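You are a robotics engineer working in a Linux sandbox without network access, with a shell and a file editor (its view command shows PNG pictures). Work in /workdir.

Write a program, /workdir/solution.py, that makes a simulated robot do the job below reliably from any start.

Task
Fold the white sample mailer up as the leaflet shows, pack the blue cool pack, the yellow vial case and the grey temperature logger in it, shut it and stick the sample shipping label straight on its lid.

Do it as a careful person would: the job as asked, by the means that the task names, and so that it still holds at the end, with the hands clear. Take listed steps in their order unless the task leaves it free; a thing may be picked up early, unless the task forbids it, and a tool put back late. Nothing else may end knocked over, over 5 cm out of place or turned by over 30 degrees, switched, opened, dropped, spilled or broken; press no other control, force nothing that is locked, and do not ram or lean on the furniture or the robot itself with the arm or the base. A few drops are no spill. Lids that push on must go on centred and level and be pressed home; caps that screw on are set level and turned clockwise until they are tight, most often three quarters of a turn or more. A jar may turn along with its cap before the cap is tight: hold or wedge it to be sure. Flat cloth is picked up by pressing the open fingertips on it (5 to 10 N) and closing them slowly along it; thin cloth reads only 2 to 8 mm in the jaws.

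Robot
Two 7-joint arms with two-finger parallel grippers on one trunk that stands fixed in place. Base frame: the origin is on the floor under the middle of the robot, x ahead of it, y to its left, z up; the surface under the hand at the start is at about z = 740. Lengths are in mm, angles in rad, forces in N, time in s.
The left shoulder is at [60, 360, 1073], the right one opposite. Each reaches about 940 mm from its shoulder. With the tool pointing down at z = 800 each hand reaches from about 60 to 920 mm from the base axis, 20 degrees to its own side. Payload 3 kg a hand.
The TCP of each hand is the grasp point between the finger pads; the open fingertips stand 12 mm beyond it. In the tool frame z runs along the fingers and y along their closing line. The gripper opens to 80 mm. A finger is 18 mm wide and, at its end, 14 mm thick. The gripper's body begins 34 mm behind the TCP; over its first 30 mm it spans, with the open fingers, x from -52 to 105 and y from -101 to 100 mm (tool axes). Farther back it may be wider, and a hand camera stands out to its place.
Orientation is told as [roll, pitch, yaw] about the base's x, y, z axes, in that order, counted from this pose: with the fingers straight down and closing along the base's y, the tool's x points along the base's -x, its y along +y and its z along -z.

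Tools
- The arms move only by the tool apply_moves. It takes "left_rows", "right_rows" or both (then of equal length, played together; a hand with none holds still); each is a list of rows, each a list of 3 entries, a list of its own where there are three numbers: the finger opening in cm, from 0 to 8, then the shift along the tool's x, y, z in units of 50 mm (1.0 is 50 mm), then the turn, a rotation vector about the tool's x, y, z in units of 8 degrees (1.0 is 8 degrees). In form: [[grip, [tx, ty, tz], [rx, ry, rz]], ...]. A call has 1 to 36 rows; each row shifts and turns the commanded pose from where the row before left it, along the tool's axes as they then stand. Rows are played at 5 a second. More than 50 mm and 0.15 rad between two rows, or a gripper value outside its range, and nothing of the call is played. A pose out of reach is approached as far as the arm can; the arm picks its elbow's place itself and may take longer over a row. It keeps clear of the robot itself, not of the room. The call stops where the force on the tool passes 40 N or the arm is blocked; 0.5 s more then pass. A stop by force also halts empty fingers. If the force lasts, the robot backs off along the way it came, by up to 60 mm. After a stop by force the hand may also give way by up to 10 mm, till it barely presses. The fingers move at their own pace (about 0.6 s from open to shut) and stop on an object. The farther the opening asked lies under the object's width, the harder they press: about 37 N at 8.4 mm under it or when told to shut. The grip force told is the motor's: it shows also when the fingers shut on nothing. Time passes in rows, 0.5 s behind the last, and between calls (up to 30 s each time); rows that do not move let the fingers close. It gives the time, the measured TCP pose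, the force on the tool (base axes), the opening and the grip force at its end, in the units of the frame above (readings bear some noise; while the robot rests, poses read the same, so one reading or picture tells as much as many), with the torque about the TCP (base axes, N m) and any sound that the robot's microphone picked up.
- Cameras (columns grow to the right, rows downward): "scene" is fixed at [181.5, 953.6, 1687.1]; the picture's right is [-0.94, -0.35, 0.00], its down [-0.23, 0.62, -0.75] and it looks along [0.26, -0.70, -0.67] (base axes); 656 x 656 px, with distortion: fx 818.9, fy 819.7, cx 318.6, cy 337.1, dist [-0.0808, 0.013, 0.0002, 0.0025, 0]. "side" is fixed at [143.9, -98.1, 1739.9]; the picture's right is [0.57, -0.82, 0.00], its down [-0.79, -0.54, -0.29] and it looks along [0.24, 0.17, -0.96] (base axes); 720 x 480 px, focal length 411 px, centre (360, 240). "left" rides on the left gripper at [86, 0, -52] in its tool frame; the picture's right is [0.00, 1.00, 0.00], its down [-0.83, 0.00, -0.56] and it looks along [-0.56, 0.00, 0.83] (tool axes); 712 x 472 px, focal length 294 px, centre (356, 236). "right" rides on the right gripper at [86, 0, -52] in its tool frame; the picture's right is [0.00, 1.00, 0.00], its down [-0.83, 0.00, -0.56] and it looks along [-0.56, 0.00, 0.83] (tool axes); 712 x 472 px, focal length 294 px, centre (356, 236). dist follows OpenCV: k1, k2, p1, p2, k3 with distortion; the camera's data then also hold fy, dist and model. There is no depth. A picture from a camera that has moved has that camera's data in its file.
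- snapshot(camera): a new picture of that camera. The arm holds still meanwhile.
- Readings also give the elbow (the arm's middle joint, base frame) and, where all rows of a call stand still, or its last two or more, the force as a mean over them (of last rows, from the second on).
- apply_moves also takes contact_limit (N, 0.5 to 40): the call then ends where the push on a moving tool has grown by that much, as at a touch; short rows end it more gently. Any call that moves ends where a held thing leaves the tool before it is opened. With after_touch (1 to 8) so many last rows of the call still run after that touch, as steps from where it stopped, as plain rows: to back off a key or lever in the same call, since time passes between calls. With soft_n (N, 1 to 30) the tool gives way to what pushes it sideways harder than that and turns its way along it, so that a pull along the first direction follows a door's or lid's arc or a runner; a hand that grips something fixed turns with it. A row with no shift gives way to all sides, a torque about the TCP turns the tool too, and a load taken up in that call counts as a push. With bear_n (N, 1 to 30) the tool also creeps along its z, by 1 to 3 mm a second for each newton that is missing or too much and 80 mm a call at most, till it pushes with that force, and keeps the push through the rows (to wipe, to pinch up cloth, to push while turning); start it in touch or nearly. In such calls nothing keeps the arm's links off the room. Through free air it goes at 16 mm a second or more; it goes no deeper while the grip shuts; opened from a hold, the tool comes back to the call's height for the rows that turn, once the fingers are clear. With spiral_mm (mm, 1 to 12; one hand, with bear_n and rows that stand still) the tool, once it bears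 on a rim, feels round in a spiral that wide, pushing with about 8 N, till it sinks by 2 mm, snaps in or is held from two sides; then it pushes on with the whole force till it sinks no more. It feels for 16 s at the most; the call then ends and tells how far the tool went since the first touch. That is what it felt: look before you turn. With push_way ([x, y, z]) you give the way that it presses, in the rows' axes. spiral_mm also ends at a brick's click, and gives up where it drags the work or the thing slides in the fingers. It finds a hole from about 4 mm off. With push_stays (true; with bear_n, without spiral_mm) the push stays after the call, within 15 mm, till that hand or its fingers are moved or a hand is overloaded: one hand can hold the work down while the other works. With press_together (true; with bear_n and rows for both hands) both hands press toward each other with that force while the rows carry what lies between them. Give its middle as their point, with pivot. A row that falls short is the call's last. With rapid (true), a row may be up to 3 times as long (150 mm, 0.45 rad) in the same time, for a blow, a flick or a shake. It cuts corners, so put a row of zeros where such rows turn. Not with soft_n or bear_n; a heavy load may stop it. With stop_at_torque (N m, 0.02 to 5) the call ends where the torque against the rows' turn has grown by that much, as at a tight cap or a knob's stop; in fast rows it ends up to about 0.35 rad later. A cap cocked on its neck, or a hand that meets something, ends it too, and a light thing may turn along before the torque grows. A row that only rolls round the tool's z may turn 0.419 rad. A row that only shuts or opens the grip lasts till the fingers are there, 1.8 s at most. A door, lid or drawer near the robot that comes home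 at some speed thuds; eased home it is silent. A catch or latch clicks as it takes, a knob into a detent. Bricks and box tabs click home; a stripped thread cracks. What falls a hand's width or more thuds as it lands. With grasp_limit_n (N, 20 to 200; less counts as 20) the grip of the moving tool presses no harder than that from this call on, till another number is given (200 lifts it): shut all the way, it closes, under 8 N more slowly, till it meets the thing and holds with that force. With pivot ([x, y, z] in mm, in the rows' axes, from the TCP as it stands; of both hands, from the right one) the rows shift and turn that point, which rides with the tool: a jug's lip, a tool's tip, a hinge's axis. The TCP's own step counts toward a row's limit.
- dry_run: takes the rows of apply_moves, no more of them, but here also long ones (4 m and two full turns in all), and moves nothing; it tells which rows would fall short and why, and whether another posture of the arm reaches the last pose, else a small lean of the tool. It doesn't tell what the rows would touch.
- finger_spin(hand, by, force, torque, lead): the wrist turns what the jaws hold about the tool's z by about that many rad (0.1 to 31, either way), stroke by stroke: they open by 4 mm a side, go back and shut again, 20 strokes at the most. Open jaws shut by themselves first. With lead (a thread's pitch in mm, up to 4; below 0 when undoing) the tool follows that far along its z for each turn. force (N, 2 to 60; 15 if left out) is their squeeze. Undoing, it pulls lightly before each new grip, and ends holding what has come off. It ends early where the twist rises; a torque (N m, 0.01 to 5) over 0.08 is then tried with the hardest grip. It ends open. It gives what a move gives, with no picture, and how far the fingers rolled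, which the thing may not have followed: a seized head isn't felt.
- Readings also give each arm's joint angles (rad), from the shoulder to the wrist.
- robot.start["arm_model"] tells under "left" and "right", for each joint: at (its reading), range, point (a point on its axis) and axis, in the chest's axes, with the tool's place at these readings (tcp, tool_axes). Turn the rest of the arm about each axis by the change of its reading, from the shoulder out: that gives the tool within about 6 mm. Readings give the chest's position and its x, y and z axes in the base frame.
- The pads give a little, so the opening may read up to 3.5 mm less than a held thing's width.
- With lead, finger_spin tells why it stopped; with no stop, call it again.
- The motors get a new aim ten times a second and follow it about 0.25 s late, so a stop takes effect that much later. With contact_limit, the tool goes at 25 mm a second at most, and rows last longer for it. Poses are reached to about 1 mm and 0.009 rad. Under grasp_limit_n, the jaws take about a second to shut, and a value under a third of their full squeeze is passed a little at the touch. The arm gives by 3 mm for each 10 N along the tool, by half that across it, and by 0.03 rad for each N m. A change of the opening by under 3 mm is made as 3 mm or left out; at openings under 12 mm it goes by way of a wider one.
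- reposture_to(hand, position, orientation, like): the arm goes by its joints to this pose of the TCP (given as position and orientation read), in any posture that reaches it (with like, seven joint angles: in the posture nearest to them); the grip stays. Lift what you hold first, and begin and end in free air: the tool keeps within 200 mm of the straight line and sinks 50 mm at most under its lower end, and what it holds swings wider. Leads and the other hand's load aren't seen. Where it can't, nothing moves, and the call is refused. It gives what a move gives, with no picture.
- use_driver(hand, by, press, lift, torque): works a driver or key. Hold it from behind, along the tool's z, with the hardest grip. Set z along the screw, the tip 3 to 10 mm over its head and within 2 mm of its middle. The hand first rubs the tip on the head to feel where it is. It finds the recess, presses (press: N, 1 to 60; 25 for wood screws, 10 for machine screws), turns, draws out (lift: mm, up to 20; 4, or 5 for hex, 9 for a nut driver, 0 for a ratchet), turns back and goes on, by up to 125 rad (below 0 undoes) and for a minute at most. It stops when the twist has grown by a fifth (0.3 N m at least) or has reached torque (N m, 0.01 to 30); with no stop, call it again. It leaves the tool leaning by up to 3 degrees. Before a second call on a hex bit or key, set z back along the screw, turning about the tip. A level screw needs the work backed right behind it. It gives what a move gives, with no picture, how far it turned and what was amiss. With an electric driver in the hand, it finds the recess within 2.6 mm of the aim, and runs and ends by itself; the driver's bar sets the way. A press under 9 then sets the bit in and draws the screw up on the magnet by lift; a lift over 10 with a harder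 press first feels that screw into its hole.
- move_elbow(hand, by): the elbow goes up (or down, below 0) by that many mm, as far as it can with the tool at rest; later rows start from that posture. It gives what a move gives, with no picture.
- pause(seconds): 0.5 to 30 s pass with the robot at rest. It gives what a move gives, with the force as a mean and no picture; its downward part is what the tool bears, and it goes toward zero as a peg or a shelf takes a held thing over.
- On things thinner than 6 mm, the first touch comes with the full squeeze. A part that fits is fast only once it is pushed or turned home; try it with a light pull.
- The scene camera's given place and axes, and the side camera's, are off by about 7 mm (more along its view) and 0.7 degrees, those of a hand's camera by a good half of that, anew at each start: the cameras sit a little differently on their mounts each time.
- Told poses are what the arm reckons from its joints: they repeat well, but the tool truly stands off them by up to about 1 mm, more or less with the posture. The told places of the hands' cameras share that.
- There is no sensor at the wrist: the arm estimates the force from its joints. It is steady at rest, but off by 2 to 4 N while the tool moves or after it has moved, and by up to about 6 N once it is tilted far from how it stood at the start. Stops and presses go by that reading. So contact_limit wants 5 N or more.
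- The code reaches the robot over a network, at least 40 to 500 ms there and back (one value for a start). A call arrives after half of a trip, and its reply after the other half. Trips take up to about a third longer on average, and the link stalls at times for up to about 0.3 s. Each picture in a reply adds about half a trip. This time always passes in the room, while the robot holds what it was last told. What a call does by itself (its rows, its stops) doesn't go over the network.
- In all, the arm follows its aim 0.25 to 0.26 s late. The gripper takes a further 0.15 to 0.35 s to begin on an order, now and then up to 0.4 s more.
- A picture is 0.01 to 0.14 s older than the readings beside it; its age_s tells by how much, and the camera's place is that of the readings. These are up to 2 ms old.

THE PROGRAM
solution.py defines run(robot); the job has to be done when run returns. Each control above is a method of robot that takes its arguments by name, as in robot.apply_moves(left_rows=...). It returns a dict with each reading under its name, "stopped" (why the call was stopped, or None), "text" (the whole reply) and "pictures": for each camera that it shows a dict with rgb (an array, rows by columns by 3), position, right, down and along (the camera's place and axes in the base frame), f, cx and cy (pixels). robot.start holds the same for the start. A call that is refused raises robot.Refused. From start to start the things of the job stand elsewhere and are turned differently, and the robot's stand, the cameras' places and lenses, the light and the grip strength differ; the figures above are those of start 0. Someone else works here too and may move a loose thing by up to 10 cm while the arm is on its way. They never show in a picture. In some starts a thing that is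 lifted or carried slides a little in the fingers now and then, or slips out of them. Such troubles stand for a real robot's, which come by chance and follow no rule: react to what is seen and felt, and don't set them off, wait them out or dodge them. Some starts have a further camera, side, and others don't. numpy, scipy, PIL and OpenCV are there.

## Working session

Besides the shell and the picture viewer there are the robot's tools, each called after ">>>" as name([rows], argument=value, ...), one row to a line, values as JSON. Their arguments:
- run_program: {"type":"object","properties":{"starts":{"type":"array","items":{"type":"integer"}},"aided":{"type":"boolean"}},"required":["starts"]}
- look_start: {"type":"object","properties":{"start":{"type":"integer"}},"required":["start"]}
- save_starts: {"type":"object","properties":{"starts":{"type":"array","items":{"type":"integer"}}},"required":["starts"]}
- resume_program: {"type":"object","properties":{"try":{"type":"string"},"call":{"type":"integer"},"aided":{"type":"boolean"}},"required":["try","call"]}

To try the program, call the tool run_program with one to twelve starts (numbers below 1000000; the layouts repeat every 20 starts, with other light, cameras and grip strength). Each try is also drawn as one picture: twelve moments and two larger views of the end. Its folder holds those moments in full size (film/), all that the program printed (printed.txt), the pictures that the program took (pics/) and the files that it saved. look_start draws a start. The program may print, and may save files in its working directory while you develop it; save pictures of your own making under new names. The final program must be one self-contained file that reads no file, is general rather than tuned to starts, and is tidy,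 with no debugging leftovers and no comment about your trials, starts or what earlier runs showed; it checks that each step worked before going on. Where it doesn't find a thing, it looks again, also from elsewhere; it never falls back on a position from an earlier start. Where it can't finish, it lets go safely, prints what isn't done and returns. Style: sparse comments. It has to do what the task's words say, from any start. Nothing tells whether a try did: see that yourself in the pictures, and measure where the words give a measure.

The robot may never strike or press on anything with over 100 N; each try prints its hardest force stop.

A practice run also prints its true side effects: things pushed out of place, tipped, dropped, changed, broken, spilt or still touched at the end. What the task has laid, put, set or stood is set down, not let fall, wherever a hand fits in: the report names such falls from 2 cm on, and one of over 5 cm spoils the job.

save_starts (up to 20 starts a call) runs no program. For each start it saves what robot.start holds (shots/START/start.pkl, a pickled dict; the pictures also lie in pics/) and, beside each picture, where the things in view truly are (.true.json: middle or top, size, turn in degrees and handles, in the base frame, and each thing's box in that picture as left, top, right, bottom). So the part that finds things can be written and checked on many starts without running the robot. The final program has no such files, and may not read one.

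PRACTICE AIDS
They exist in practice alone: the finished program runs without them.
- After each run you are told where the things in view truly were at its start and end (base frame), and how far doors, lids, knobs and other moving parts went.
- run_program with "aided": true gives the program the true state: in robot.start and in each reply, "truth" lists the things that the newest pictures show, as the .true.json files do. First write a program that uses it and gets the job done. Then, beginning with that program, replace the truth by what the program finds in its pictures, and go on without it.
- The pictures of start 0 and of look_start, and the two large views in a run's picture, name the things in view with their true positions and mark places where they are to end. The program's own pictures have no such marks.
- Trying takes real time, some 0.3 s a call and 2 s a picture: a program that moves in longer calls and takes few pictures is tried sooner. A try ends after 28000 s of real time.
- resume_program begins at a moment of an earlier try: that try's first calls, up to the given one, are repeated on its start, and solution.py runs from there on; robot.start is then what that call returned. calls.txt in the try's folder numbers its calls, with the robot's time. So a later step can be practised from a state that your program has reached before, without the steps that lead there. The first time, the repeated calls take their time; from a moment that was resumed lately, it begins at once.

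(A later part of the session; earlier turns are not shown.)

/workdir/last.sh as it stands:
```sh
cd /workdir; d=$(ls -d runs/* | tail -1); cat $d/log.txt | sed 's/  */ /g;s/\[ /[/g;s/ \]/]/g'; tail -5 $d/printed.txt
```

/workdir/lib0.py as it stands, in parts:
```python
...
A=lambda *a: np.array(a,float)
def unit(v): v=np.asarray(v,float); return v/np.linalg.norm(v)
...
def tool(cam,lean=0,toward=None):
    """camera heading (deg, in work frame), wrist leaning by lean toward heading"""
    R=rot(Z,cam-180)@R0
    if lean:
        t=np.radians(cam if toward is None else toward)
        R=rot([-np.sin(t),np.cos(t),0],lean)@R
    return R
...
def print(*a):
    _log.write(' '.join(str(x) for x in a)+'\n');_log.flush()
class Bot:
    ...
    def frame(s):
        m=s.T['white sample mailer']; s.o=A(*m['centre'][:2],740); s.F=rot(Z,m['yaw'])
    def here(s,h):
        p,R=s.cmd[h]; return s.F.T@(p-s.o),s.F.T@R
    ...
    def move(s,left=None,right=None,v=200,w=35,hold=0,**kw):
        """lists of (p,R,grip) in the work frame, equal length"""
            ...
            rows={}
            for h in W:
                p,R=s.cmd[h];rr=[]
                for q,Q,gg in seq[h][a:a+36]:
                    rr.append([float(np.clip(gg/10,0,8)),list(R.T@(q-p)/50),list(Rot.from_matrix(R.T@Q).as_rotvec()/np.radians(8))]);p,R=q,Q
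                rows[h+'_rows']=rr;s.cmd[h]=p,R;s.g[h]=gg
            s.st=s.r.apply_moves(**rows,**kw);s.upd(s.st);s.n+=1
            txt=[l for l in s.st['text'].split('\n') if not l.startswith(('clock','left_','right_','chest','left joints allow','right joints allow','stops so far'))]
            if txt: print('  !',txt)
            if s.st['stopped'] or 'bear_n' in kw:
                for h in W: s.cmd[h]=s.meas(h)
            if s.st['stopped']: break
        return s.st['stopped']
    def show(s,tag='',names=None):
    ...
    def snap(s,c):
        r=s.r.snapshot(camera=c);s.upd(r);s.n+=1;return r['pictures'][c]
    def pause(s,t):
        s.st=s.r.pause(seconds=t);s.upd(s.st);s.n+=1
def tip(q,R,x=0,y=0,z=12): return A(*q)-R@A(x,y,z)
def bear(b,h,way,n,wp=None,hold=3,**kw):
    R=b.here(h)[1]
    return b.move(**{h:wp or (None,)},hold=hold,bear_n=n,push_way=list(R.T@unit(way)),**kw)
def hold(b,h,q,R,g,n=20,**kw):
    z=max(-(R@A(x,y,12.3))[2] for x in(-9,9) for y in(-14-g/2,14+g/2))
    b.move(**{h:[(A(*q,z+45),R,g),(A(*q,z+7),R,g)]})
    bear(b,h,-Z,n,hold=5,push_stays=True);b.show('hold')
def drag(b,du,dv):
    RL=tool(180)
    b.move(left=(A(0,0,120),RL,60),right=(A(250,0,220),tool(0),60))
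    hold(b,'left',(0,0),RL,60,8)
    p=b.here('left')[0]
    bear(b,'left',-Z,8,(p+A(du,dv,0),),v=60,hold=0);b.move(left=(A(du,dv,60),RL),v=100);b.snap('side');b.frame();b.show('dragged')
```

>>> run_program(starts=[17], aided=true)

```text
start 17: the program ran to its end; ended at 72 s after 56 calls; force stops 1, the hardest at 40 N; side effects: wm box is still touched; picture: runs/011_start17/film.png
truly, at the start (base frame, mm): white sample mailer middle [437.0, 33.0, 741.0], turned -90.0 degrees; blue cool pack middle [693.0, 344.0, 748.0], turned 105.0 degrees; white sample mailer inside top [441.0, 33.0, 743.0], turned -90.0 degrees; yellow vial case middle [604.0, 224.0, 749.0], turned 27.0 degrees; grey temperature logger middle [412.0, -343.0, 748.0], turned 36.0 degrees; sample shipping label middle [666.0, -287.0, 815.0], turned -73.0 degrees; white sample mailer right inner wall middle [437.0, -153.0, 741.0], turned to 0.0 degrees (shut 90.0, open 0.0); white sample mailer right wall top middle [437.0, -121.0, 741.0], turned to 0.0 degrees (shut 90.0, open 0.0); white sample mailer right back ear middle [521.0, -82.0, 741.0], turned to 0.0 degrees (shut 90.0, open 0.0); white sample mailer right outer wall middle [437.0, -89.0, 741.0], turned to -0.0 degrees (shut 90.0, open 0.0); white sample mailer right lid wing middle [608.0, -70.0, 741.0], turned to 0.0 degrees (shut 90.0, open 0.0); label feeder middle [707.0, -274.0, 777.0], turned -73.0 degrees; white sample mailer left back ear middle [522.0, 148.0, 741.0], turned to 0.0 degrees (shut 90.0, open 0.0); white sample mailer left inner wall middle [438.0, 220.0, 741.0], turned to 0.0 degrees (shut 90.0, open 0.0); white sample mailer left wall top middle [438.0, 188.0, 741.0], turned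 to 0.0 degrees (shut 90.0, open 0.0); white sample mailer left outer wall middle [437.0, 156.0, 741.0], turned to -0.0 degrees (shut 90.0, open 0.0)
truly, at the end (base frame, mm): white sample mailer middle [528.0, 29.0, 741.0], turned -85.0 degrees; blue cool pack middle [693.0, 344.0, 748.0], turned 105.0 degrees; white sample mailer inside top [532.0, 30.0, 743.0], turned -85.0 degrees; yellow vial case middle [604.0, 224.0, 749.0], turned 27.0 degrees; grey temperature logger middle [412.0, -343.0, 748.0], turned 36.0 degrees; sample shipping label middle [666.0, -287.0, 815.0], turned -73.0 degrees; white sample mailer front wall middle [444.0, 21.0, 742.0], turned to 0.6 degrees (shut 90.0, open 0.0); white sample mailer back wall middle [614.0, 37.0, 741.0], turned to -0.0 degrees (shut 90.0, open 0.0); white sample mailer right front ear middle [455.0, -93.0, 742.0], turned to 0.0 degrees (shut 90.0, open 0.0); white sample mailer left outer wall middle [517.0, 151.0, 742.0], turned to 0.0 degrees (shut 90.0, open 0.0); white sample mailer right outer wall middle [540.0, -93.0, 742.0], turned to 0.0 degrees (shut 90.0, open 0.0); white sample mailer left front ear middle [434.0, 136.0, 742.0], turned to 0.0 degrees (shut 90.0, open 0.0); white sample mailer left back ear middle [601.0, 152.0, 742.0], turned to 0.0 degrees (shut 90.0, open 0.0); white sample mailer right back ear middle [623.0, -77.0, 742.0], turned to 0.0 degrees (shut 90.0, open 0.0); white sample mailer left wall top middle [514.0, 184.0, 742.0], turned to 0.0 degrees (shut 90.0, open 0.0); white sample mailer right wall top middle [543.0, -125.0, 742.0], turned to 0.0 degrees (shut 90.0, open 0.0)
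truly, parts that move: white sample mailer right inner wall turns from 90 (shut) to 0 (open) degrees: 0 at the start, 0 to 0 on the way, 0 at the end; white sample mailer right wall top turns from 90 (shut) to 0 (open) degrees: 0 at the start, 0 to 0 on the way, 0 at the end; white sample mailer right back ear turns from 90 (shut) to 0 (open) degrees: 0 at the start, 0 to 0 on the way, 0 at the end; white sample mailer right outer wall turns from 90 (shut) to 0 (open) degrees: -0 at the start, -0 to -0 on the way, 0 at the end; white sample mailer right lid wing turns from 90 (shut) to 0 (open) degrees: 0 at the start, 0 to 0 on the way, 0 at the end; white sample mailer left back ear turns from 90 (shut) to 0 (open) degrees: 0 at the start, 0 to 0 on the way, 0 at the end; white sample mailer left inner wall turns from 90 (shut) to 0 (open) degrees: 0 at the start, 0 to 0 on the way, 0 at the end; white sample mailer left wall top turns from 90 (shut) to 0 (open) degrees: 0 at the start, 0 to 0 on the way, 0 at the end
```

```bash
cd /workdir; ./last.sh | sed 's/ l\[.*\] r\[/ r[/'
```

```text
[3 t=6 hold] l[0. 0.3 15.1] e[0. 0. 0.] F[-4.9 -2.2 8.1] | box [0. 0. 1.] y-90.0 t0 
[6 t=10 dragged] l[-1.6 28.3 56.2] e[-0.6 -0.7 -3.8] F[-3.3 0.9 -3.] | box [0. 0. 2.] y-90.0 t0 
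[8 t=15 hold] l[0.3 35.4 17.] e[0. 0. 0.] F[-6.8 -8.2 26.6] | box [1. 1. 1.] y-90.0 t0 
[12 t=22 (0, 8, 10)] r[29.7 -120.8 12.5] e[0. 0. 0.] F[0.6 -6.8 1.1] | box [1. 2. 1.] y-90.0 t0 
[13 t=23 3] r[29.8 -120.1 15.] e[0. 0. 0.] F[-0.9 -5.4 -1.9] | box [1. 3. 1.] y-89.0 t0 fw=2
 ! ['stopped in row 3 (left hand): the force on the tool passed its limit at 40 N (the readings are from after the stop); the commanded pose is now the measured one']
[14 t=25 5] r[29.5 -119.3 19.] e[0. 0. 0.] F[1. -0.5 -0.7] | box [1. 3. 1.] y-89.0 t0 
[15 t=26 10] r[29.5 -105.5 28.6] e[0. 0. 0.] F[0.7 -0.5 -0.6] | box [1. 3. 1.] y-89.0 t0 
[16 t=28 rel] r[30.8 -134.5 37.2] e[0.8 -0.5 -0.1] F[0.3 0.1 -0.7] | box [1. 3. 1.] y-89.0 t0 
[20 t=32 (3, 8, 10)] r[29.8 -117.9 13.3] e[0. 0. 0.] F[0.2 -1.8 1.1] | box [0.1 6. 1.] y-89.0 t0 
[21 t=33 3] r[29.9 -114.9 16.] e[0. 0. 0.] F[0.7 -1.1 -1.3] | box [0.1 8. 1.] y-88.0 t0 
[22 t=34 5] r[29.8 -109.2 21.6] e[0. 0. 0.] F[0.9 -1.1 -0.2] | box [0.1 8. 1.] y-88.0 t0 
[23 t=36 10] r[30.4 -96.9 31.6] e[0. 0. 0.] F[0.3 1.1 -2.2] | box [0.1 8. 1.] y-88.0 t0 
[24 t=38 rel] r[30.2 -134.5 37.8] e[0.2 0.1 0.] F[1.3 0.4 -1.1] | box [0.1 8. 1.] y-88.0 t0 
[28 t=42 (0, 12, 10)] r[29.6 -111.6 12.9] e[0. 0. 0.] F[0.9 -2. -0.7] | box [0.4 11. 1.] y-87.0 t0 
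[29 t=43 3] r[30.4 -106.1 15.8] e[0. 0. 0.] F[0.9 -2.6 -2.9] | box [0.6 16. 2.] y-87.0 t0 fw=2
 ! ["right hand out of reach, approached as far as the arm can: row 1 (row 1: the arm would meet the robot's body; short by 0.0 mm and 0.0 rad)"]
[30 t=44 5] r[29.9 -103.7 16.9] e[0. 0. 0.] F[1.7 -0.1 -1.7] | box [-0.3 19. 2.] y-87.0 t0 fw=2
 ! ["right hand out of reach, approached as far as the arm can: row 1 (row 1: the arm would meet the robot's body; short by 2.0 mm and 0.0 rad)"]
[31 t=45 10] r[29.7 -102.6 17.6] e[0. 0. 0.] F[1.7 0.9 -1.4] | box [-0.3 20. 1.] y-87.0 t0 fw=1
[32 t=47 rel] r[30.8 -133.6 36.9] e[0.8 0.4 -0.4] F[0.4 0.7 -1.9] | box [-0.3 20. 1.] y-87.0 t0 fw=1
[36 t=52 (3, 12, 10)] r[30.3 -112.7 13.4] e[0. 0. 0.] F[1.1 0. -0.9] | box [0.6 11. 1.] y-85.0 t0 
 ! ["right hand out of reach, approached as far as the arm can: row 1 (row 1: the arm would meet the robot's body; short by 1.0 mm and 0.0 rad)"]
[37 t=53 3] r[29.9 -112.3 13.4] e[0. 0. 0.] F[0.6 -0.8 -1.3] | box [0.6 11. 1.] y-85.0 t0 
 ! ["right hand out of reach, approached as far as the arm can: row 1 (row 1: the arm would meet the robot's body; short by 1.0 mm and 0.0 rad)"]
[38 t=54 5] r[29.7 -110.1 14.5] e[0. 0. 0.] F[2. -0.3 -1.] | box [0.7 13. 1.] y-85.0 t0 
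 ! ["right hand out of reach, approached as far as the arm can: row 1 (row 1: the arm would meet the robot's body; short by 2.0 mm and 0.0 rad)"]
[39 t=55 10] r[30. -109.3 14.3] e[0. 0. 0.] F[2. -0.5 -0.8] | box [0.7 14. 1.] y-85.0 t0 
[40 t=56 rel] r[30.3 -134.4 38.2] e[0.3 0.3 0.4] F[1. -0.1 0.2] | box [0.7 14. 1.] y-85.0 t0 
 ! ["right hand out of reach, approached as far as the arm can: row 2 (row 2: the arm would meet the robot's body; short by 0.0 mm and 0.0 rad)"]
[44 t=61 (3, 12, 40)] r[29.6 -121.4 13.1] e[0. 0. 0.] F[2.3 -2.7 0.] | box [-0.8 2.1 1.] y-85.0 t0 
 ! ["right hand out of reach, approached as far as the arm can: row 1 (row 1: the arm would meet the robot's body; short by 2.0 mm and 0.0 rad)"]
[45 t=62 3] r[30. -120.4 14.5] e[0. 0. 0.] F[2.8 -2.6 -0.7] | box [-0.7 3.1 1.] y-85.0 t0 
 ! ["right hand out of reach, approached as far as the arm can: row 1 (row 1: the arm would meet the robot's body; short by 4.0 mm and 0.0 rad)"]
[46 t=62 5] r[30.5 -118.6 15.8] e[0. 0. 0.] F[1.6 -0.3 -1.3] | box [-0.6 4.1 1.] y-85.0 t0 
 ! ["right hand out of reach, approached as far as the arm can: row 1 (row 1: the arm would meet the robot's body; short by 5.0 mm and 0.0 rad)"]
[47 t=63 10] r[30.4 -119.1 15.6] e[0. 0. 0.] F[1.5 -0.2 -1.2] | box [-0.6 4.1 1.] y-85.0 t0 
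[48 t=65 rel] r[30.2 -135. 37.3] e[0.2 -0.4 -0.5] F[-0. -1.4 -0.9] | box [-0.6 4.1 1.] y-85.0 t0 
 ! ["right hand out of reach, approached as far as the arm can: row 1 (row 1: the arm would meet the robot's body; short by 0.0 mm and 0.0 rad)"]
[52 t=68 (3, 16, 20)] r[30.3 -126. 12.8] e[0. 0. 0.] F[0.9 -1.1 -1.5] | box [0. 0. 1.] y-85.0 t0 
 ! ["right hand out of reach, approached as far as the arm can: row 1 (row 1: the arm would meet the robot's body; short by 2.0 mm and 0.0 rad)"]
[53 t=69 3] r[29.9 -125.2 12.7] e[0. 0. 0.] F[0.4 0.1 -1.6] | box [0. 0. 1.] y-85.0 t0 
 ! ["right hand out of reach, approached as far as the arm can: row 1 (row 1: the arm would meet the robot's body; short by 3.0 mm and 0.0 rad)"]
[54 t=70 5] r[29.9 -125.3 12.7] e[0. 0. 0.] F[0.3 0.1 -1.6] | box [0. 0. 1.] y-85.0 t0 
 ! ["right hand out of reach, approached as far as the arm can: row 1 (row 1: the arm would meet the robot's body; short by 3.0 mm and 0.0 rad)"]
[55 t=71 10] r[29.9 -125.2 12.7] e[0. 0. 0.] F[0.3 0.1 -1.6] | box [0. 0. 1.] y-85.0 t0 
[56 t=72 rel] r[30. -134. 38.3] e[0. 0.6 0.5] F[1. -0.8 -2.] | box [0. 0. 1.] y-85.0 t0 
```

```bash
cd /workdir; cat > e1.py <<'E'
def run(robot):
    b=Bot(robot);b.frame()
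    R=tool(0);RL=tool(180)
    def slide(h,n,tag):
        for d in (A(0,15,0),A(0,-15,0),A(15,0,0),A(-15,0,0)):
            bear(b,h,-Z,n,(b.here(h)[0]+d,),v=15,hold=0);b.show((tag,d))
    b.move(left=(A(-100,0,120),RL,60),right=(A(260,60,120),R,0))
    hold(b,'right',(260,60),R,0,15);slide('right',15,'table')
    b.move(right=(A(260,60,60),R))
    hold(b,'left',(-70,0),tool(180,15),70,30)
    hold(b,'right',(110,0),R,0,8);slide('right',8,'card')
    b.move(right=(A(200,0,100),R),left=(A(-70,0,60),RL))
    b.snap('side')
    hold(b,'left',(0,10),RL,70,15);slide('left',15,'drag')
    bear(b,'left',-Z,15,(b.here('left')[0]+A(0,40,0),),v=40,hold=0);b.show()
    bear(b,'left',-Z,25,(b.here('left')[0]+A(0,40,0),),v=40,hold=0);b.show()
    b.move(left=(A(0,80,60),RL))
E
cat lib0.py e1.py > solution.py
```

```text
(no output)
```

>>> run_program(starts=[17], aided=true)

```text
start 17: the program ran to its end; ended at 43 s after 27 calls; force stops 5, the hardest at 56 N; side effects: none; picture: runs/012_start17/film.png
truly, at the start (base frame, mm): white sample mailer middle [437.0, 33.0, 741.0], turned -90.0 degrees; blue cool pack middle [693.0, 344.0, 748.0], turned 105.0 degrees; white sample mailer inside top [441.0, 33.0, 743.0], turned -90.0 degrees; yellow vial case middle [604.0, 224.0, 749.0], turned 27.0 degrees; grey temperature logger middle [412.0, -343.0, 748.0], turned 36.0 degrees; sample shipping label middle [666.0, -287.0, 815.0], turned -73.0 degrees; white sample mailer right inner wall middle [437.0, -153.0, 741.0], turned to 0.0 degrees (shut 90.0, open 0.0); white sample mailer right wall top middle [437.0, -121.0, 741.0], turned to 0.0 degrees (shut 90.0, open 0.0); white sample mailer right back ear middle [521.0, -82.0, 741.0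], turned to 0.0 degrees (shut 90.0, open 0.0); white sample mailer right outer wall middle [437.0, -89.0, 741.0], turned to -0.0 degrees (shut 90.0, open 0.0); white sample mailer right lid wing middle [608.0, -70.0, 741.0], turned to 0.0 degrees (shut 90.0, open 0.0); label feeder middle [707.0, -274.0, 777.0], turned -73.0 degrees; white sample mailer left back ear middle [522.0, 148.0, 741.0], turned to 0.0 degrees (shut 90.0, open 0.0); white sample mailer left inner wall middle [438.0, 220.0, 741.0], turned to 0.0 degrees (shut 90.0, open 0.0); white sample mailer left wall top middle [438.0, 188.0, 741.0], turned to 0.0 degrees (shut 90.0, open 0.0); white sample mailer left outer wall middle [437.0, 156.0, 741.0], turned to -0.0 degrees (shut 90.0, open 0.0)
truly, at the end (base frame, mm): white sample mailer middle [448.0, 27.0, 742.0], turned -90.0 degrees; blue cool pack middle [693.0, 344.0, 748.0], turned 105.0 degrees; white sample mailer inside top [452.0, 27.0, 743.0], turned -90.0 degrees; yellow vial case middle [604.0, 224.0, 749.0], turned 27.0 degrees; grey temperature logger middle [412.0, -343.0, 748.0], turned 36.0 degrees; sample shipping label middle [666.0, -287.0, 815.0], turned -73.0 degrees; white sample mailer back wall middle [534.0, 27.0, 742.0], turned to -0.0 degrees (shut 90.0, open 0.0); white sample mailer right inner wall middle [447.0, -159.0, 742.0], turned to -0.0 degrees (shut 90.0, open 0.0); white sample mailer right wall top middle [447.0, -128.0, 742.0], turned to 0.1 degrees (shut 90.0, open 0.0); white sample mailer lid middle [618.0, 26.0, 742.0], turned to 0.0 degrees (shut 90.0, open 0.0); white sample mailer right outer wall middle [448.0, -95.0, 742.0], turned to 0.0 degrees (shut 90.0, open 0.0); white sample mailer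 left back ear middle [533.0, 142.0, 742.0], turned to 0.0 degrees (shut 90.0, open 0.0); white sample mailer right back ear middle [532.0, -88.0, 742.0], turned to 0.0 degrees (shut 90.0, open 0.0); white sample mailer right front ear middle [363.0, -87.0, 742.0], turned to 0.0 degrees (shut 90.0, open 0.0); white sample mailer left outer wall middle [449.0, 150.0, 742.0], turned to 0.0 degrees (shut 90.0, open 0.0); white sample mailer left lid wing middle [619.0, 130.0, 742.0], turned to 0.0 degrees (shut 90.0, open 0.0)
truly, parts that move: white sample mailer right inner wall turns from 90 (shut) to 0 (open) degrees: 0 at the start, 0 to 0 on the way, -0 at the end; white sample mailer right wall top turns from 90 (shut) to 0 (open) degrees: 0 at the start, 0 to 0.1 on the way, 0.1 at the end; white sample mailer right back ear turns from 90 (shut) to 0 (open) degrees: 0 at the start, 0 to 0 on the way, 0 at the end; white sample mailer right outer wall turns from 90 (shut) to 0 (open) degrees: -0 at the start, -0 to -0 on the way, 0 at the end; white sample mailer right lid wing turns from 90 (shut) to 0 (open) degrees: 0 at the start, 0 to 0 on the way, 0 at the end; white sample mailer left back ear turns from 90 (shut) to 0 (open) degrees: 0 at the start, 0 to 0 on the way, 0 at the end; white sample mailer left inner wall turns from 90 (shut) to 0 (open) degrees: 0 at the start, 0 to 0 on the way, 0 at the end; white sample mailer left wall top turns from 90 (shut) to 0 (open) degrees: 0 at the start, 0 to 0 on the way, 0 at the end
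```

```bash
cd /workdir; ./last.sh | sed 's/e\[[^]]*\]//g;s/array//'
```

```text
 ! ['stopped in row 3 (right hand): the force on the tool passed its limit at 40 N (the readings are from after the stop); the commanded pose is now the measured one']
[3 t=6 hold] r[259.8 59.4 14.2]  F[1. -0.3 0.4] | box [0. 0. 1.] y-90.0 t0 
 ! ['stopped in row 5 (right hand): the force on the tool passed its limit at 56 N (the readings are from after the stop); the commanded pose is now the measured one']
[4 t=7 ('table', ([0., 15., 0.]))] l[-99.9 -0.2 120.]  F[-2.2 -2.3 -2.6] r[259.2 67.1 12.2]  F[-0.2 -0.3 -0.6] | box [0. 0. 1.] y-90.0 t0 
[5 t=9 ('table', ([0., -15., 0.]))] l[-100. -0.1 119.9]  F[-2.9 -1.4 -2.5] r[259.4 60.7 12.3]  F[0.4 14.5 15.7] | box [0. 0. 1.] y-90.0 t0 
[6 t=11 ('table', ([15., 0., 0.]))] l[-100.4 -0.3 119.9]  F[-3. -1.5 -2.4] r[268. 54.1 12.3]  F[-15.6 0.1 16.2] | box [0. 0. 1.] y-90.0 t0 
[7 t=12 ('table', ([-15., 0., 0.]))] l[-99.9 -0.4 120.]  F[-2.9 -1.4 -2.5] r[264.6 53.7 12.2]  F[15. -2.3 14.4] | box [0. 0. 1.] y-90.0 t0 
[10 t=17 hold] l[-69.6 -0.1 16.7]  F[-2.8 -8.4 30.3] | box [0. 0. 1.] y-90.0 t0 
 ! ['stopped in row 6 (right hand): the force on the tool passed its limit at 40 N (the readings are from after the stop); the commanded pose is now the measured one']
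[12 t=21 hold] r[105.1 -2.7 15.]  F[2.9 -3. 9.8] | box [-1. 1. 1.] y-90.0 t0 
[13 t=22 ('card', ([0., 15., 0.]))] r[103.8 11.5 15.3]  F[-0.4 -4.9 10.5] | box [-2. 9. 1.] y-89.0 t0 
[14 t=24 ('card', ([0., -15., 0.]))] r[104.8 0.4 15.3]  F[0.4 3.9 7.] | box [-1. 1. 1.] y-90.0 t0 
[15 t=26 ('card', ([15., 0., 0.]))] r[116.6 -1.6 15.2]  F[-3.8 -0.8 9.6] | box [9. -1. 1.] y-90.0 t0 
[16 t=27 ('card', ([-15., 0., 0.]))] r[106.1 -2.2 15.1]  F[4. 1.2 8.8] | box [1. -0. 1.] y-90.0 t0 
[20 t=32 hold] l[0.3 10.2 15.1]  F[-5.4 -4.2 16.7] | box [1. -0. 1.] y-90.0 t0 
[21 t=34 ('drag', ([0., 15., 0.]))] l[1.4 24.2 15.3]  F[-0. -5.9 16.4] | box [2. 7. 1.] y-90.0 t0 
[22 t=36 ('drag', ([0., -15., 0.]))] l[0.6 14.7 15.3]  F[-5.1 5.2 15.9] | box [2. -1. 1.] y-90.0 t0 
[23 t=37 ('drag', ([15., 0., 0.]))] l[13.4 11.7 15.3]  F[-10. 0.2 14.5] | box [13. -3. 1.] y-90.0 t0 
[24 t=39 ('drag', ([-15., 0., 0.]))] l[4. 10.7 15.3]  F[3.6 -3.4 13.4] | box [5. -3. 1.] y-90.0 t0 
 ! ['stopped in row 3 (left hand): the force on the tool passed its limit at 40 N (the readings are from after the stop); the commanded pose is now the measured one']
[25 t=40] l[2.6 20. 15.3]  F[-1.5 -3.1 1.] | box [4. 3. 1.] y-90.0 t0 
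 ! ['stopped in row 4 (left hand): the force on the tool passed its limit at 40 N (the readings are from after the stop); the commanded pose is now the measured one']
[26 t=42] l[4.9 33. 15.7]  F[-1.5 -1.9 -1.7] | box [6. 11. 2.] y-90.0 t0 
```

```bash
cd /workdir; python3 - <<'E'
s=open('lib0.py').read()
s=s[:s.index('def bear')]
s=s.replace("if txt: print('  !',txt)","if txt: print('  !',[t.replace('(the readings are from after the stop); the commanded pose is now the measured one','').replace('out of reach, approached as far as the arm can','OOR') for t in txt])")
s+='''def bear(b,h,way,n,wp=None,hold=3,**kw):
    R=b.here(h)[1]
    return b.move(**{h:wp or (None,)},hold=hold,bear_n=n,push_way=list(R.T@unit(way)),**kw)
def low(R,g): return max(-(R@A(x,y,12.3))[2] for x in(-9,9) for y in(-14-g/2,14+g/2))
def foot(q,R,g):
    """TCP such that the fingertip end's middle is over q[:2] and its lowest corner at q[2]"""
    p=A(*q)-R@A(0,0,12.3);p[2]=q[2]+low(R,g);return p
def hold(b,h,q,R,g,n=20,up=45):
    b.move(**{h:[(foot((*q,up),R,g),R,g),(foot((*q,7),R,g),R,g)]})
    b.move(**{h:(foot((*q,2),R,g),R,g)},v=6)
    if n: bear(b,h,-Z,n,hold=4,push_stays=True)
    b.show('hold')
def drag(b,du,dv):
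    RL=tool(180)
    b.move(left=(A(0,0,120),RL,60),right=(A(250,0,220),tool(0),60))
    hold(b,'left',(0,0),RL,60,0)
    b.move(left=(foot((0,0,1),RL,60),),v=6);b.show()
    b.move(left=(foot((du,dv,1),RL,60),),v=30);b.show();b.move(left=(A(du,dv,60),RL),v=100);b.snap('side');b.frame();b.show('dragged')
'''
open('lib0.py','w').write(s)
s=open('e1.py').read()
E
cat > e1.py <<'E'
def run(robot):
    b=Bot(robot);b.frame();drag(b,0,70)
    RL=tool(0,45,180);R=tool(180,45,0)
    b.move(left=(A(-80,0,120),RL,60),right=(A(120,-130,120),R,0))
    hold(b,'left',(-5,-5),RL,60,20)
    for N,vz in ((9,10),(12,10),(12,30),(15,20)):
        P=lambda v,z:foot((10,v-14,z),R,0)
        b.move(right=[(P(-125,30),R,0),(P(-120,5),R,0)]);b.snap('right');b.frame()
        b.move(right=(P(-114,0.6),R),v=10);b.show()
        bear(b,'right',Y,N,hold=5);b.show((N,vz))
        for dz in (3,5,10):
            bear(b,'right',Y,N,(b.here('right')[0]+A(0,0,dz),),v=vz,hold=0);b.show(dz)
            if b.T['front wall']['now']<2: break
        ok=b.T['front wall']['now']>10
        if ok:
            bear(b,'right',Y,7,(b.here('right')[0]+A(0,0,15),),v=20,hold=0);b.show(15)
        b.move(right=(P(-125,25),R),v=50);b.show('rel')
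        if ok: break
    if not ok: return
    b.move(left=(A(-30,0,80),RL),right=(A(30,-135,80),R));b.move(left=(A(-185,0,120),tool(180)));b.snap('left');b.frame()
    hold(b,'left',(-185,0),tool(180),60,22)
    R=tool(-90,20);P=lambda v,z:tip((-20,v,z),R,x=-9,z=12.3)
    b.move(right=[(P(-125,80),R,0),(P(-125,7),R,0)]);b.show()
    b.move(right=(P(-105,7),R),v=30);b.show()
    R=tool(-90)
    def arc(a0,a1):
        w=[]
        for a in np.linspace(a0,a1,int(abs(a1-a0)/10)+2):
            t=np.radians(a)
            if a<90: w.append((P(-56.5-57*np.cos(t)-1.5*np.sin(t),max(8,57*np.sin(t)-15)),R))
            else: w.append((P(-56.5-42*np.cos(t)-1.5*np.sin(t),1.5+42*np.sin(t)-1.5*np.cos(t)),R))
        return w
    a0=30
    for a,t in ((90,0),(90,10),(120,0),(120,10),(150,0),(160,0),(170,0),(178,0),(178,10)):
        b.move(right=arc(a0,a),v=60,hold=1);b.show(a)
        if b.T['front wall']['now']<30: return
        if t: b.pause(t);b.show('held')
        a0=35 if a<130 else 55
        b.move(right=arc(a,a0),v=60,hold=1);b.show('   rest')
    b.pause(20);b.show();b.snap('left')
E
cat lib0.py e1.py > solution.py
```

```text
(no output)
```

>>> run_program(starts=[17], aided=true)

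```text
start 17: the program ran to its end; ended at 52 s after 29 calls; force stops 1, the hardest at 40 N; side effects: wm box left inner is still touched; picture: runs/013_start17/film.png
truly, at the start (base frame, mm): white sample mailer middle [437.0, 33.0, 741.0], turned -90.0 degrees; blue cool pack middle [693.0, 344.0, 748.0], turned 105.0 degrees; white sample mailer inside top [441.0, 33.0, 743.0], turned -90.0 degrees; yellow vial case middle [604.0, 224.0, 749.0], turned 27.0 degrees; grey temperature logger middle [412.0, -343.0, 748.0], turned 36.0 degrees; sample shipping label middle [666.0, -287.0, 815.0], turned -73.0 degrees; white sample mailer right inner wall middle [437.0, -153.0, 741.0], turned to 0.0 degrees (shut 90.0, open 0.0); white sample mailer right wall top middle [437.0, -121.0, 741.0], turned to 0.0 degrees (shut 90.0, open 0.0); white sample mailer right back ear middle [521.0, -82.0, 741.0], turned to 0.0 degrees (shut 90.0, open 0.0); white sample mailer right outer wall middle [437.0, -89.0, 741.0], turned to -0.0 degrees (shut 90.0, open 0.0); white sample mailer right lid wing middle [608.0, -70.0, 741.0], turned to 0.0 degrees (shut 90.0, open 0.0); label feeder middle [707.0, -274.0, 777.0], turned -73.0 degrees; white sample mailer left back ear middle [522.0, 148.0, 741.0], turned to 0.0 degrees (shut 90.0, open 0.0); white sample mailer left inner wall middle [438.0, 220.0, 741.0], turned to 0.0 degrees (shut 90.0, open 0.0); white sample mailer left wall top middle [438.0, 188.0, 741.0], turned to 0.0 degrees (shut 90.0, open 0.0); white sample mailer left outer wall middle [437.0, 156.0, 741.0], turned to -0.0 degrees (shut 90.0, open 0.0)
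truly, at the end (base frame, mm): white sample mailer middle [476.0, 33.0, 742.0], turned -90.0 degrees; blue cool pack middle [693.0, 344.0, 748.0], turned 105.0 degrees; white sample mailer inside top [480.0, 33.0, 743.0], turned -90.0 degrees; yellow vial case middle [604.0, 224.0, 749.0], turned 27.0 degrees; grey temperature logger middle [412.0, -343.0, 748.0], turned 36.0 degrees; sample shipping label middle [666.0, -287.0, 815.0], turned -73.0 degrees; white sample mailer left inner wall middle [475.0, 220.0, 741.0], turned to 0.2 degrees (shut 90.0, open 0.0); white sample mailer left wall top middle [475.0, 188.0, 741.0], turned to -0.2 degrees (shut 90.0, open 0.0); white sample mailer left outer wall middle [476.0, 156.0, 741.0], turned to -0.0 degrees (shut 90.0, open 0.0); white sample mailer front wall middle [391.0, 33.0, 742.0], turned to 0.8 degrees (shut 90.0, open 0.0); white sample mailer left front ear middle [391.0, 148.0, 742.0], turned to 0.0 degrees (shut 90.0, open 0.0); white sample mailer left back ear middle [560.0, 148.0, 742.0], turned to 0.0 degrees (shut 90.0, open 0.0); white sample mailer right front ear middle [392.0, -82.0, 742.0], turned to 0.0 degrees (shut 90.0, open 0.0); white sample mailer left lid wing middle [646.0, 137.0, 742.0], turned to 0.0 degrees (shut 90.0, open 0.0); white sample mailer right outer wall middle [476.0, -89.0, 742.0], turned to 0.0 degrees (shut 90.0, open 0.0); white sample mailer back wall middle [562.0, 33.0, 742.0], turned to 0.0 degrees (shut 90.0, open 0.0)
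truly, parts that move: white sample mailer right inner wall turns from 90 (shut) to 0 (open) degrees: 0 at the start, 0 to 0 on the way, 0 at the end; white sample mailer right wall top turns from 90 (shut) to 0 (open) degrees: 0 at the start, 0 to 0 on the way, -0 at the end; white sample mailer right back ear turns from 90 (shut) to 0 (open) degrees: 0 at the start, 0 to 0 on the way, 0 at the end; white sample mailer right outer wall turns from 90 (shut) to 0 (open) degrees: -0 at the start, -0 to -0 on the way, 0 at the end; white sample mailer right lid wing turns from 90 (shut) to 0 (open) degrees: 0 at the start, 0 to 0 on the way, 0 at the end; white sample mailer left back ear turns from 90 (shut) to 0 (open) degrees: 0 at the start, 0 to 0 on the way, 0 at the end; white sample mailer left inner wall turns from 90 (shut) to 0 (open) degrees: 0 at the start, 0 to 0.2 on the way, 0.2 at the end; white sample mailer left wall top turns from 90 (shut) to 0 (open) degrees: 0 at the start, -0.2 to 0 on the way, -0.2 at the end
```

```bash
cd /workdir; ./last.sh | sed 's/ e\[[^]]*\]//g;s/array//'
```

```text
[3 t=6 hold] l[-0.2 0.6 15.1] F[-2.4 -1.3 2.2] | box [0. 0. 1.] y-90.0 t0 
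[4 t=7] l[0. 0.3 15.1] F[-4.2 -3.2 8.] | box [0. 0. 1.] y-90.0 t0 
[5 t=10] l[0. 69.5 15.4] F[-1.4 -2.9 6.7] | box [1. 38. 1.] y-90.0 t0 
[7 t=11 dragged] l[-1. 31.6 59.2] F[-0.7 -1.9 -2.1] | box [0. 0. 2.] y-90.0 t0 
[11 t=24 hold] l[-13.4 -5.6 17.5] F[-2.3 0.1 18.8] | box [0. 0. 1.] y-90.0 t0 
[14 t=27] l[-13.4 -5.6 17.5] F[-2.1 0.2 20.8] r[18.6 -128.6 16.1] F[1.2 -1.3 0.6] | box [0. 0. 1.] y-90.0 t0 
[15 t=29 (9, 10)] l[-13.4 -5.6 17.5] F[-2.4 0.4 20.8] r[17.9 -127.1 16.] F[3.5 -8.4 -1.] | box [0. 0. 1.] y-90.0 t0 
[16 t=30 3] l[-14. -4.9 17.7] F[-3.1 0.8 19.6] r[17.8 -126.2 18.6] F[3.4 -7.6 -0.3] | box [0. 1. 1.] y-90.0 t0 fw=3
[17 t=32 5] l[-14. -4.9 17.7] F[-2.7 0.7 19.1] r[17.9 -125.1 23.9] F[0.5 -6.2 -0.1] | box [0. 1. 1.] y-90.0 t0 fw=8
[18 t=33 10] l[-14. -4.9 17.7] F[-3.1 0.5 19.5] r[18. -123.6 33.4] F[2.5 -7.2 -3.] | box [0. 1. 1.] y-90.0 t0 fw=17
[19 t=35 15] l[-14. -4.9 17.7] F[-3.2 0.2 19.6] r[18. -119.2 48.9] F[1.8 -1.8 1.2] | box [0. 1. 1.] y-90.0 t0 
[20 t=36 rel] l[-14. -4.9 17.7] F[-3.6 -0.1 19.9] r[19. -138.7 39.9] F[1.8 -0.6 -0.9] | box [0. 1. 1.] y-90.0 t0 
 ! ['stopped in row 3 (left hand): the force on the tool passed its limit at 40 N ']
[26 t=47 hold] l[-184.9 -0.4 14.9] F[-7.7 -3.9 20.8] | box [0. 0. 2.] y-90.0 t0 
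 ! ['right hand OOR: row 9 (row 9: joint 7 at its end (1 is at the shoulder); short by 3.0 mm and 0.105 rad)']
[27 t=50] l[-184.9 -0.4 14.9] F[-8.3 -4.2 20.5] r[6.8 -136.5 84.7] F[1.3 -0.6 -0.7] | box [0. 0. 2.] y-90.0 t0 
 ! ['right hand OOR: row 3 (row 3: joint 7 at its end (1 is at the shoulder); short by 5.0 mm and 0.0 rad)']
[28 t=51] l[-184.9 -0.4 15.] F[-8.6 -3.5 21.3] r[10.7 -129.8 81.2] F[1.9 -0.3 1.4] | box [0. 0. 2.] y-90.0 t0 
 ! ['right hand OOR: row 1 (row 1: joint 7 at its end (1 is at the shoulder); short by 4.0 mm and 0.105 rad)']
[29 t=52 90] l[-184.9 -0.4 14.9] F[-8.6 -4. 21.9] r[10.7 -129.9 81.2] F[1.8 -0.3 1.4] | box [0. 0. 2.] y-90.0 t0 
```

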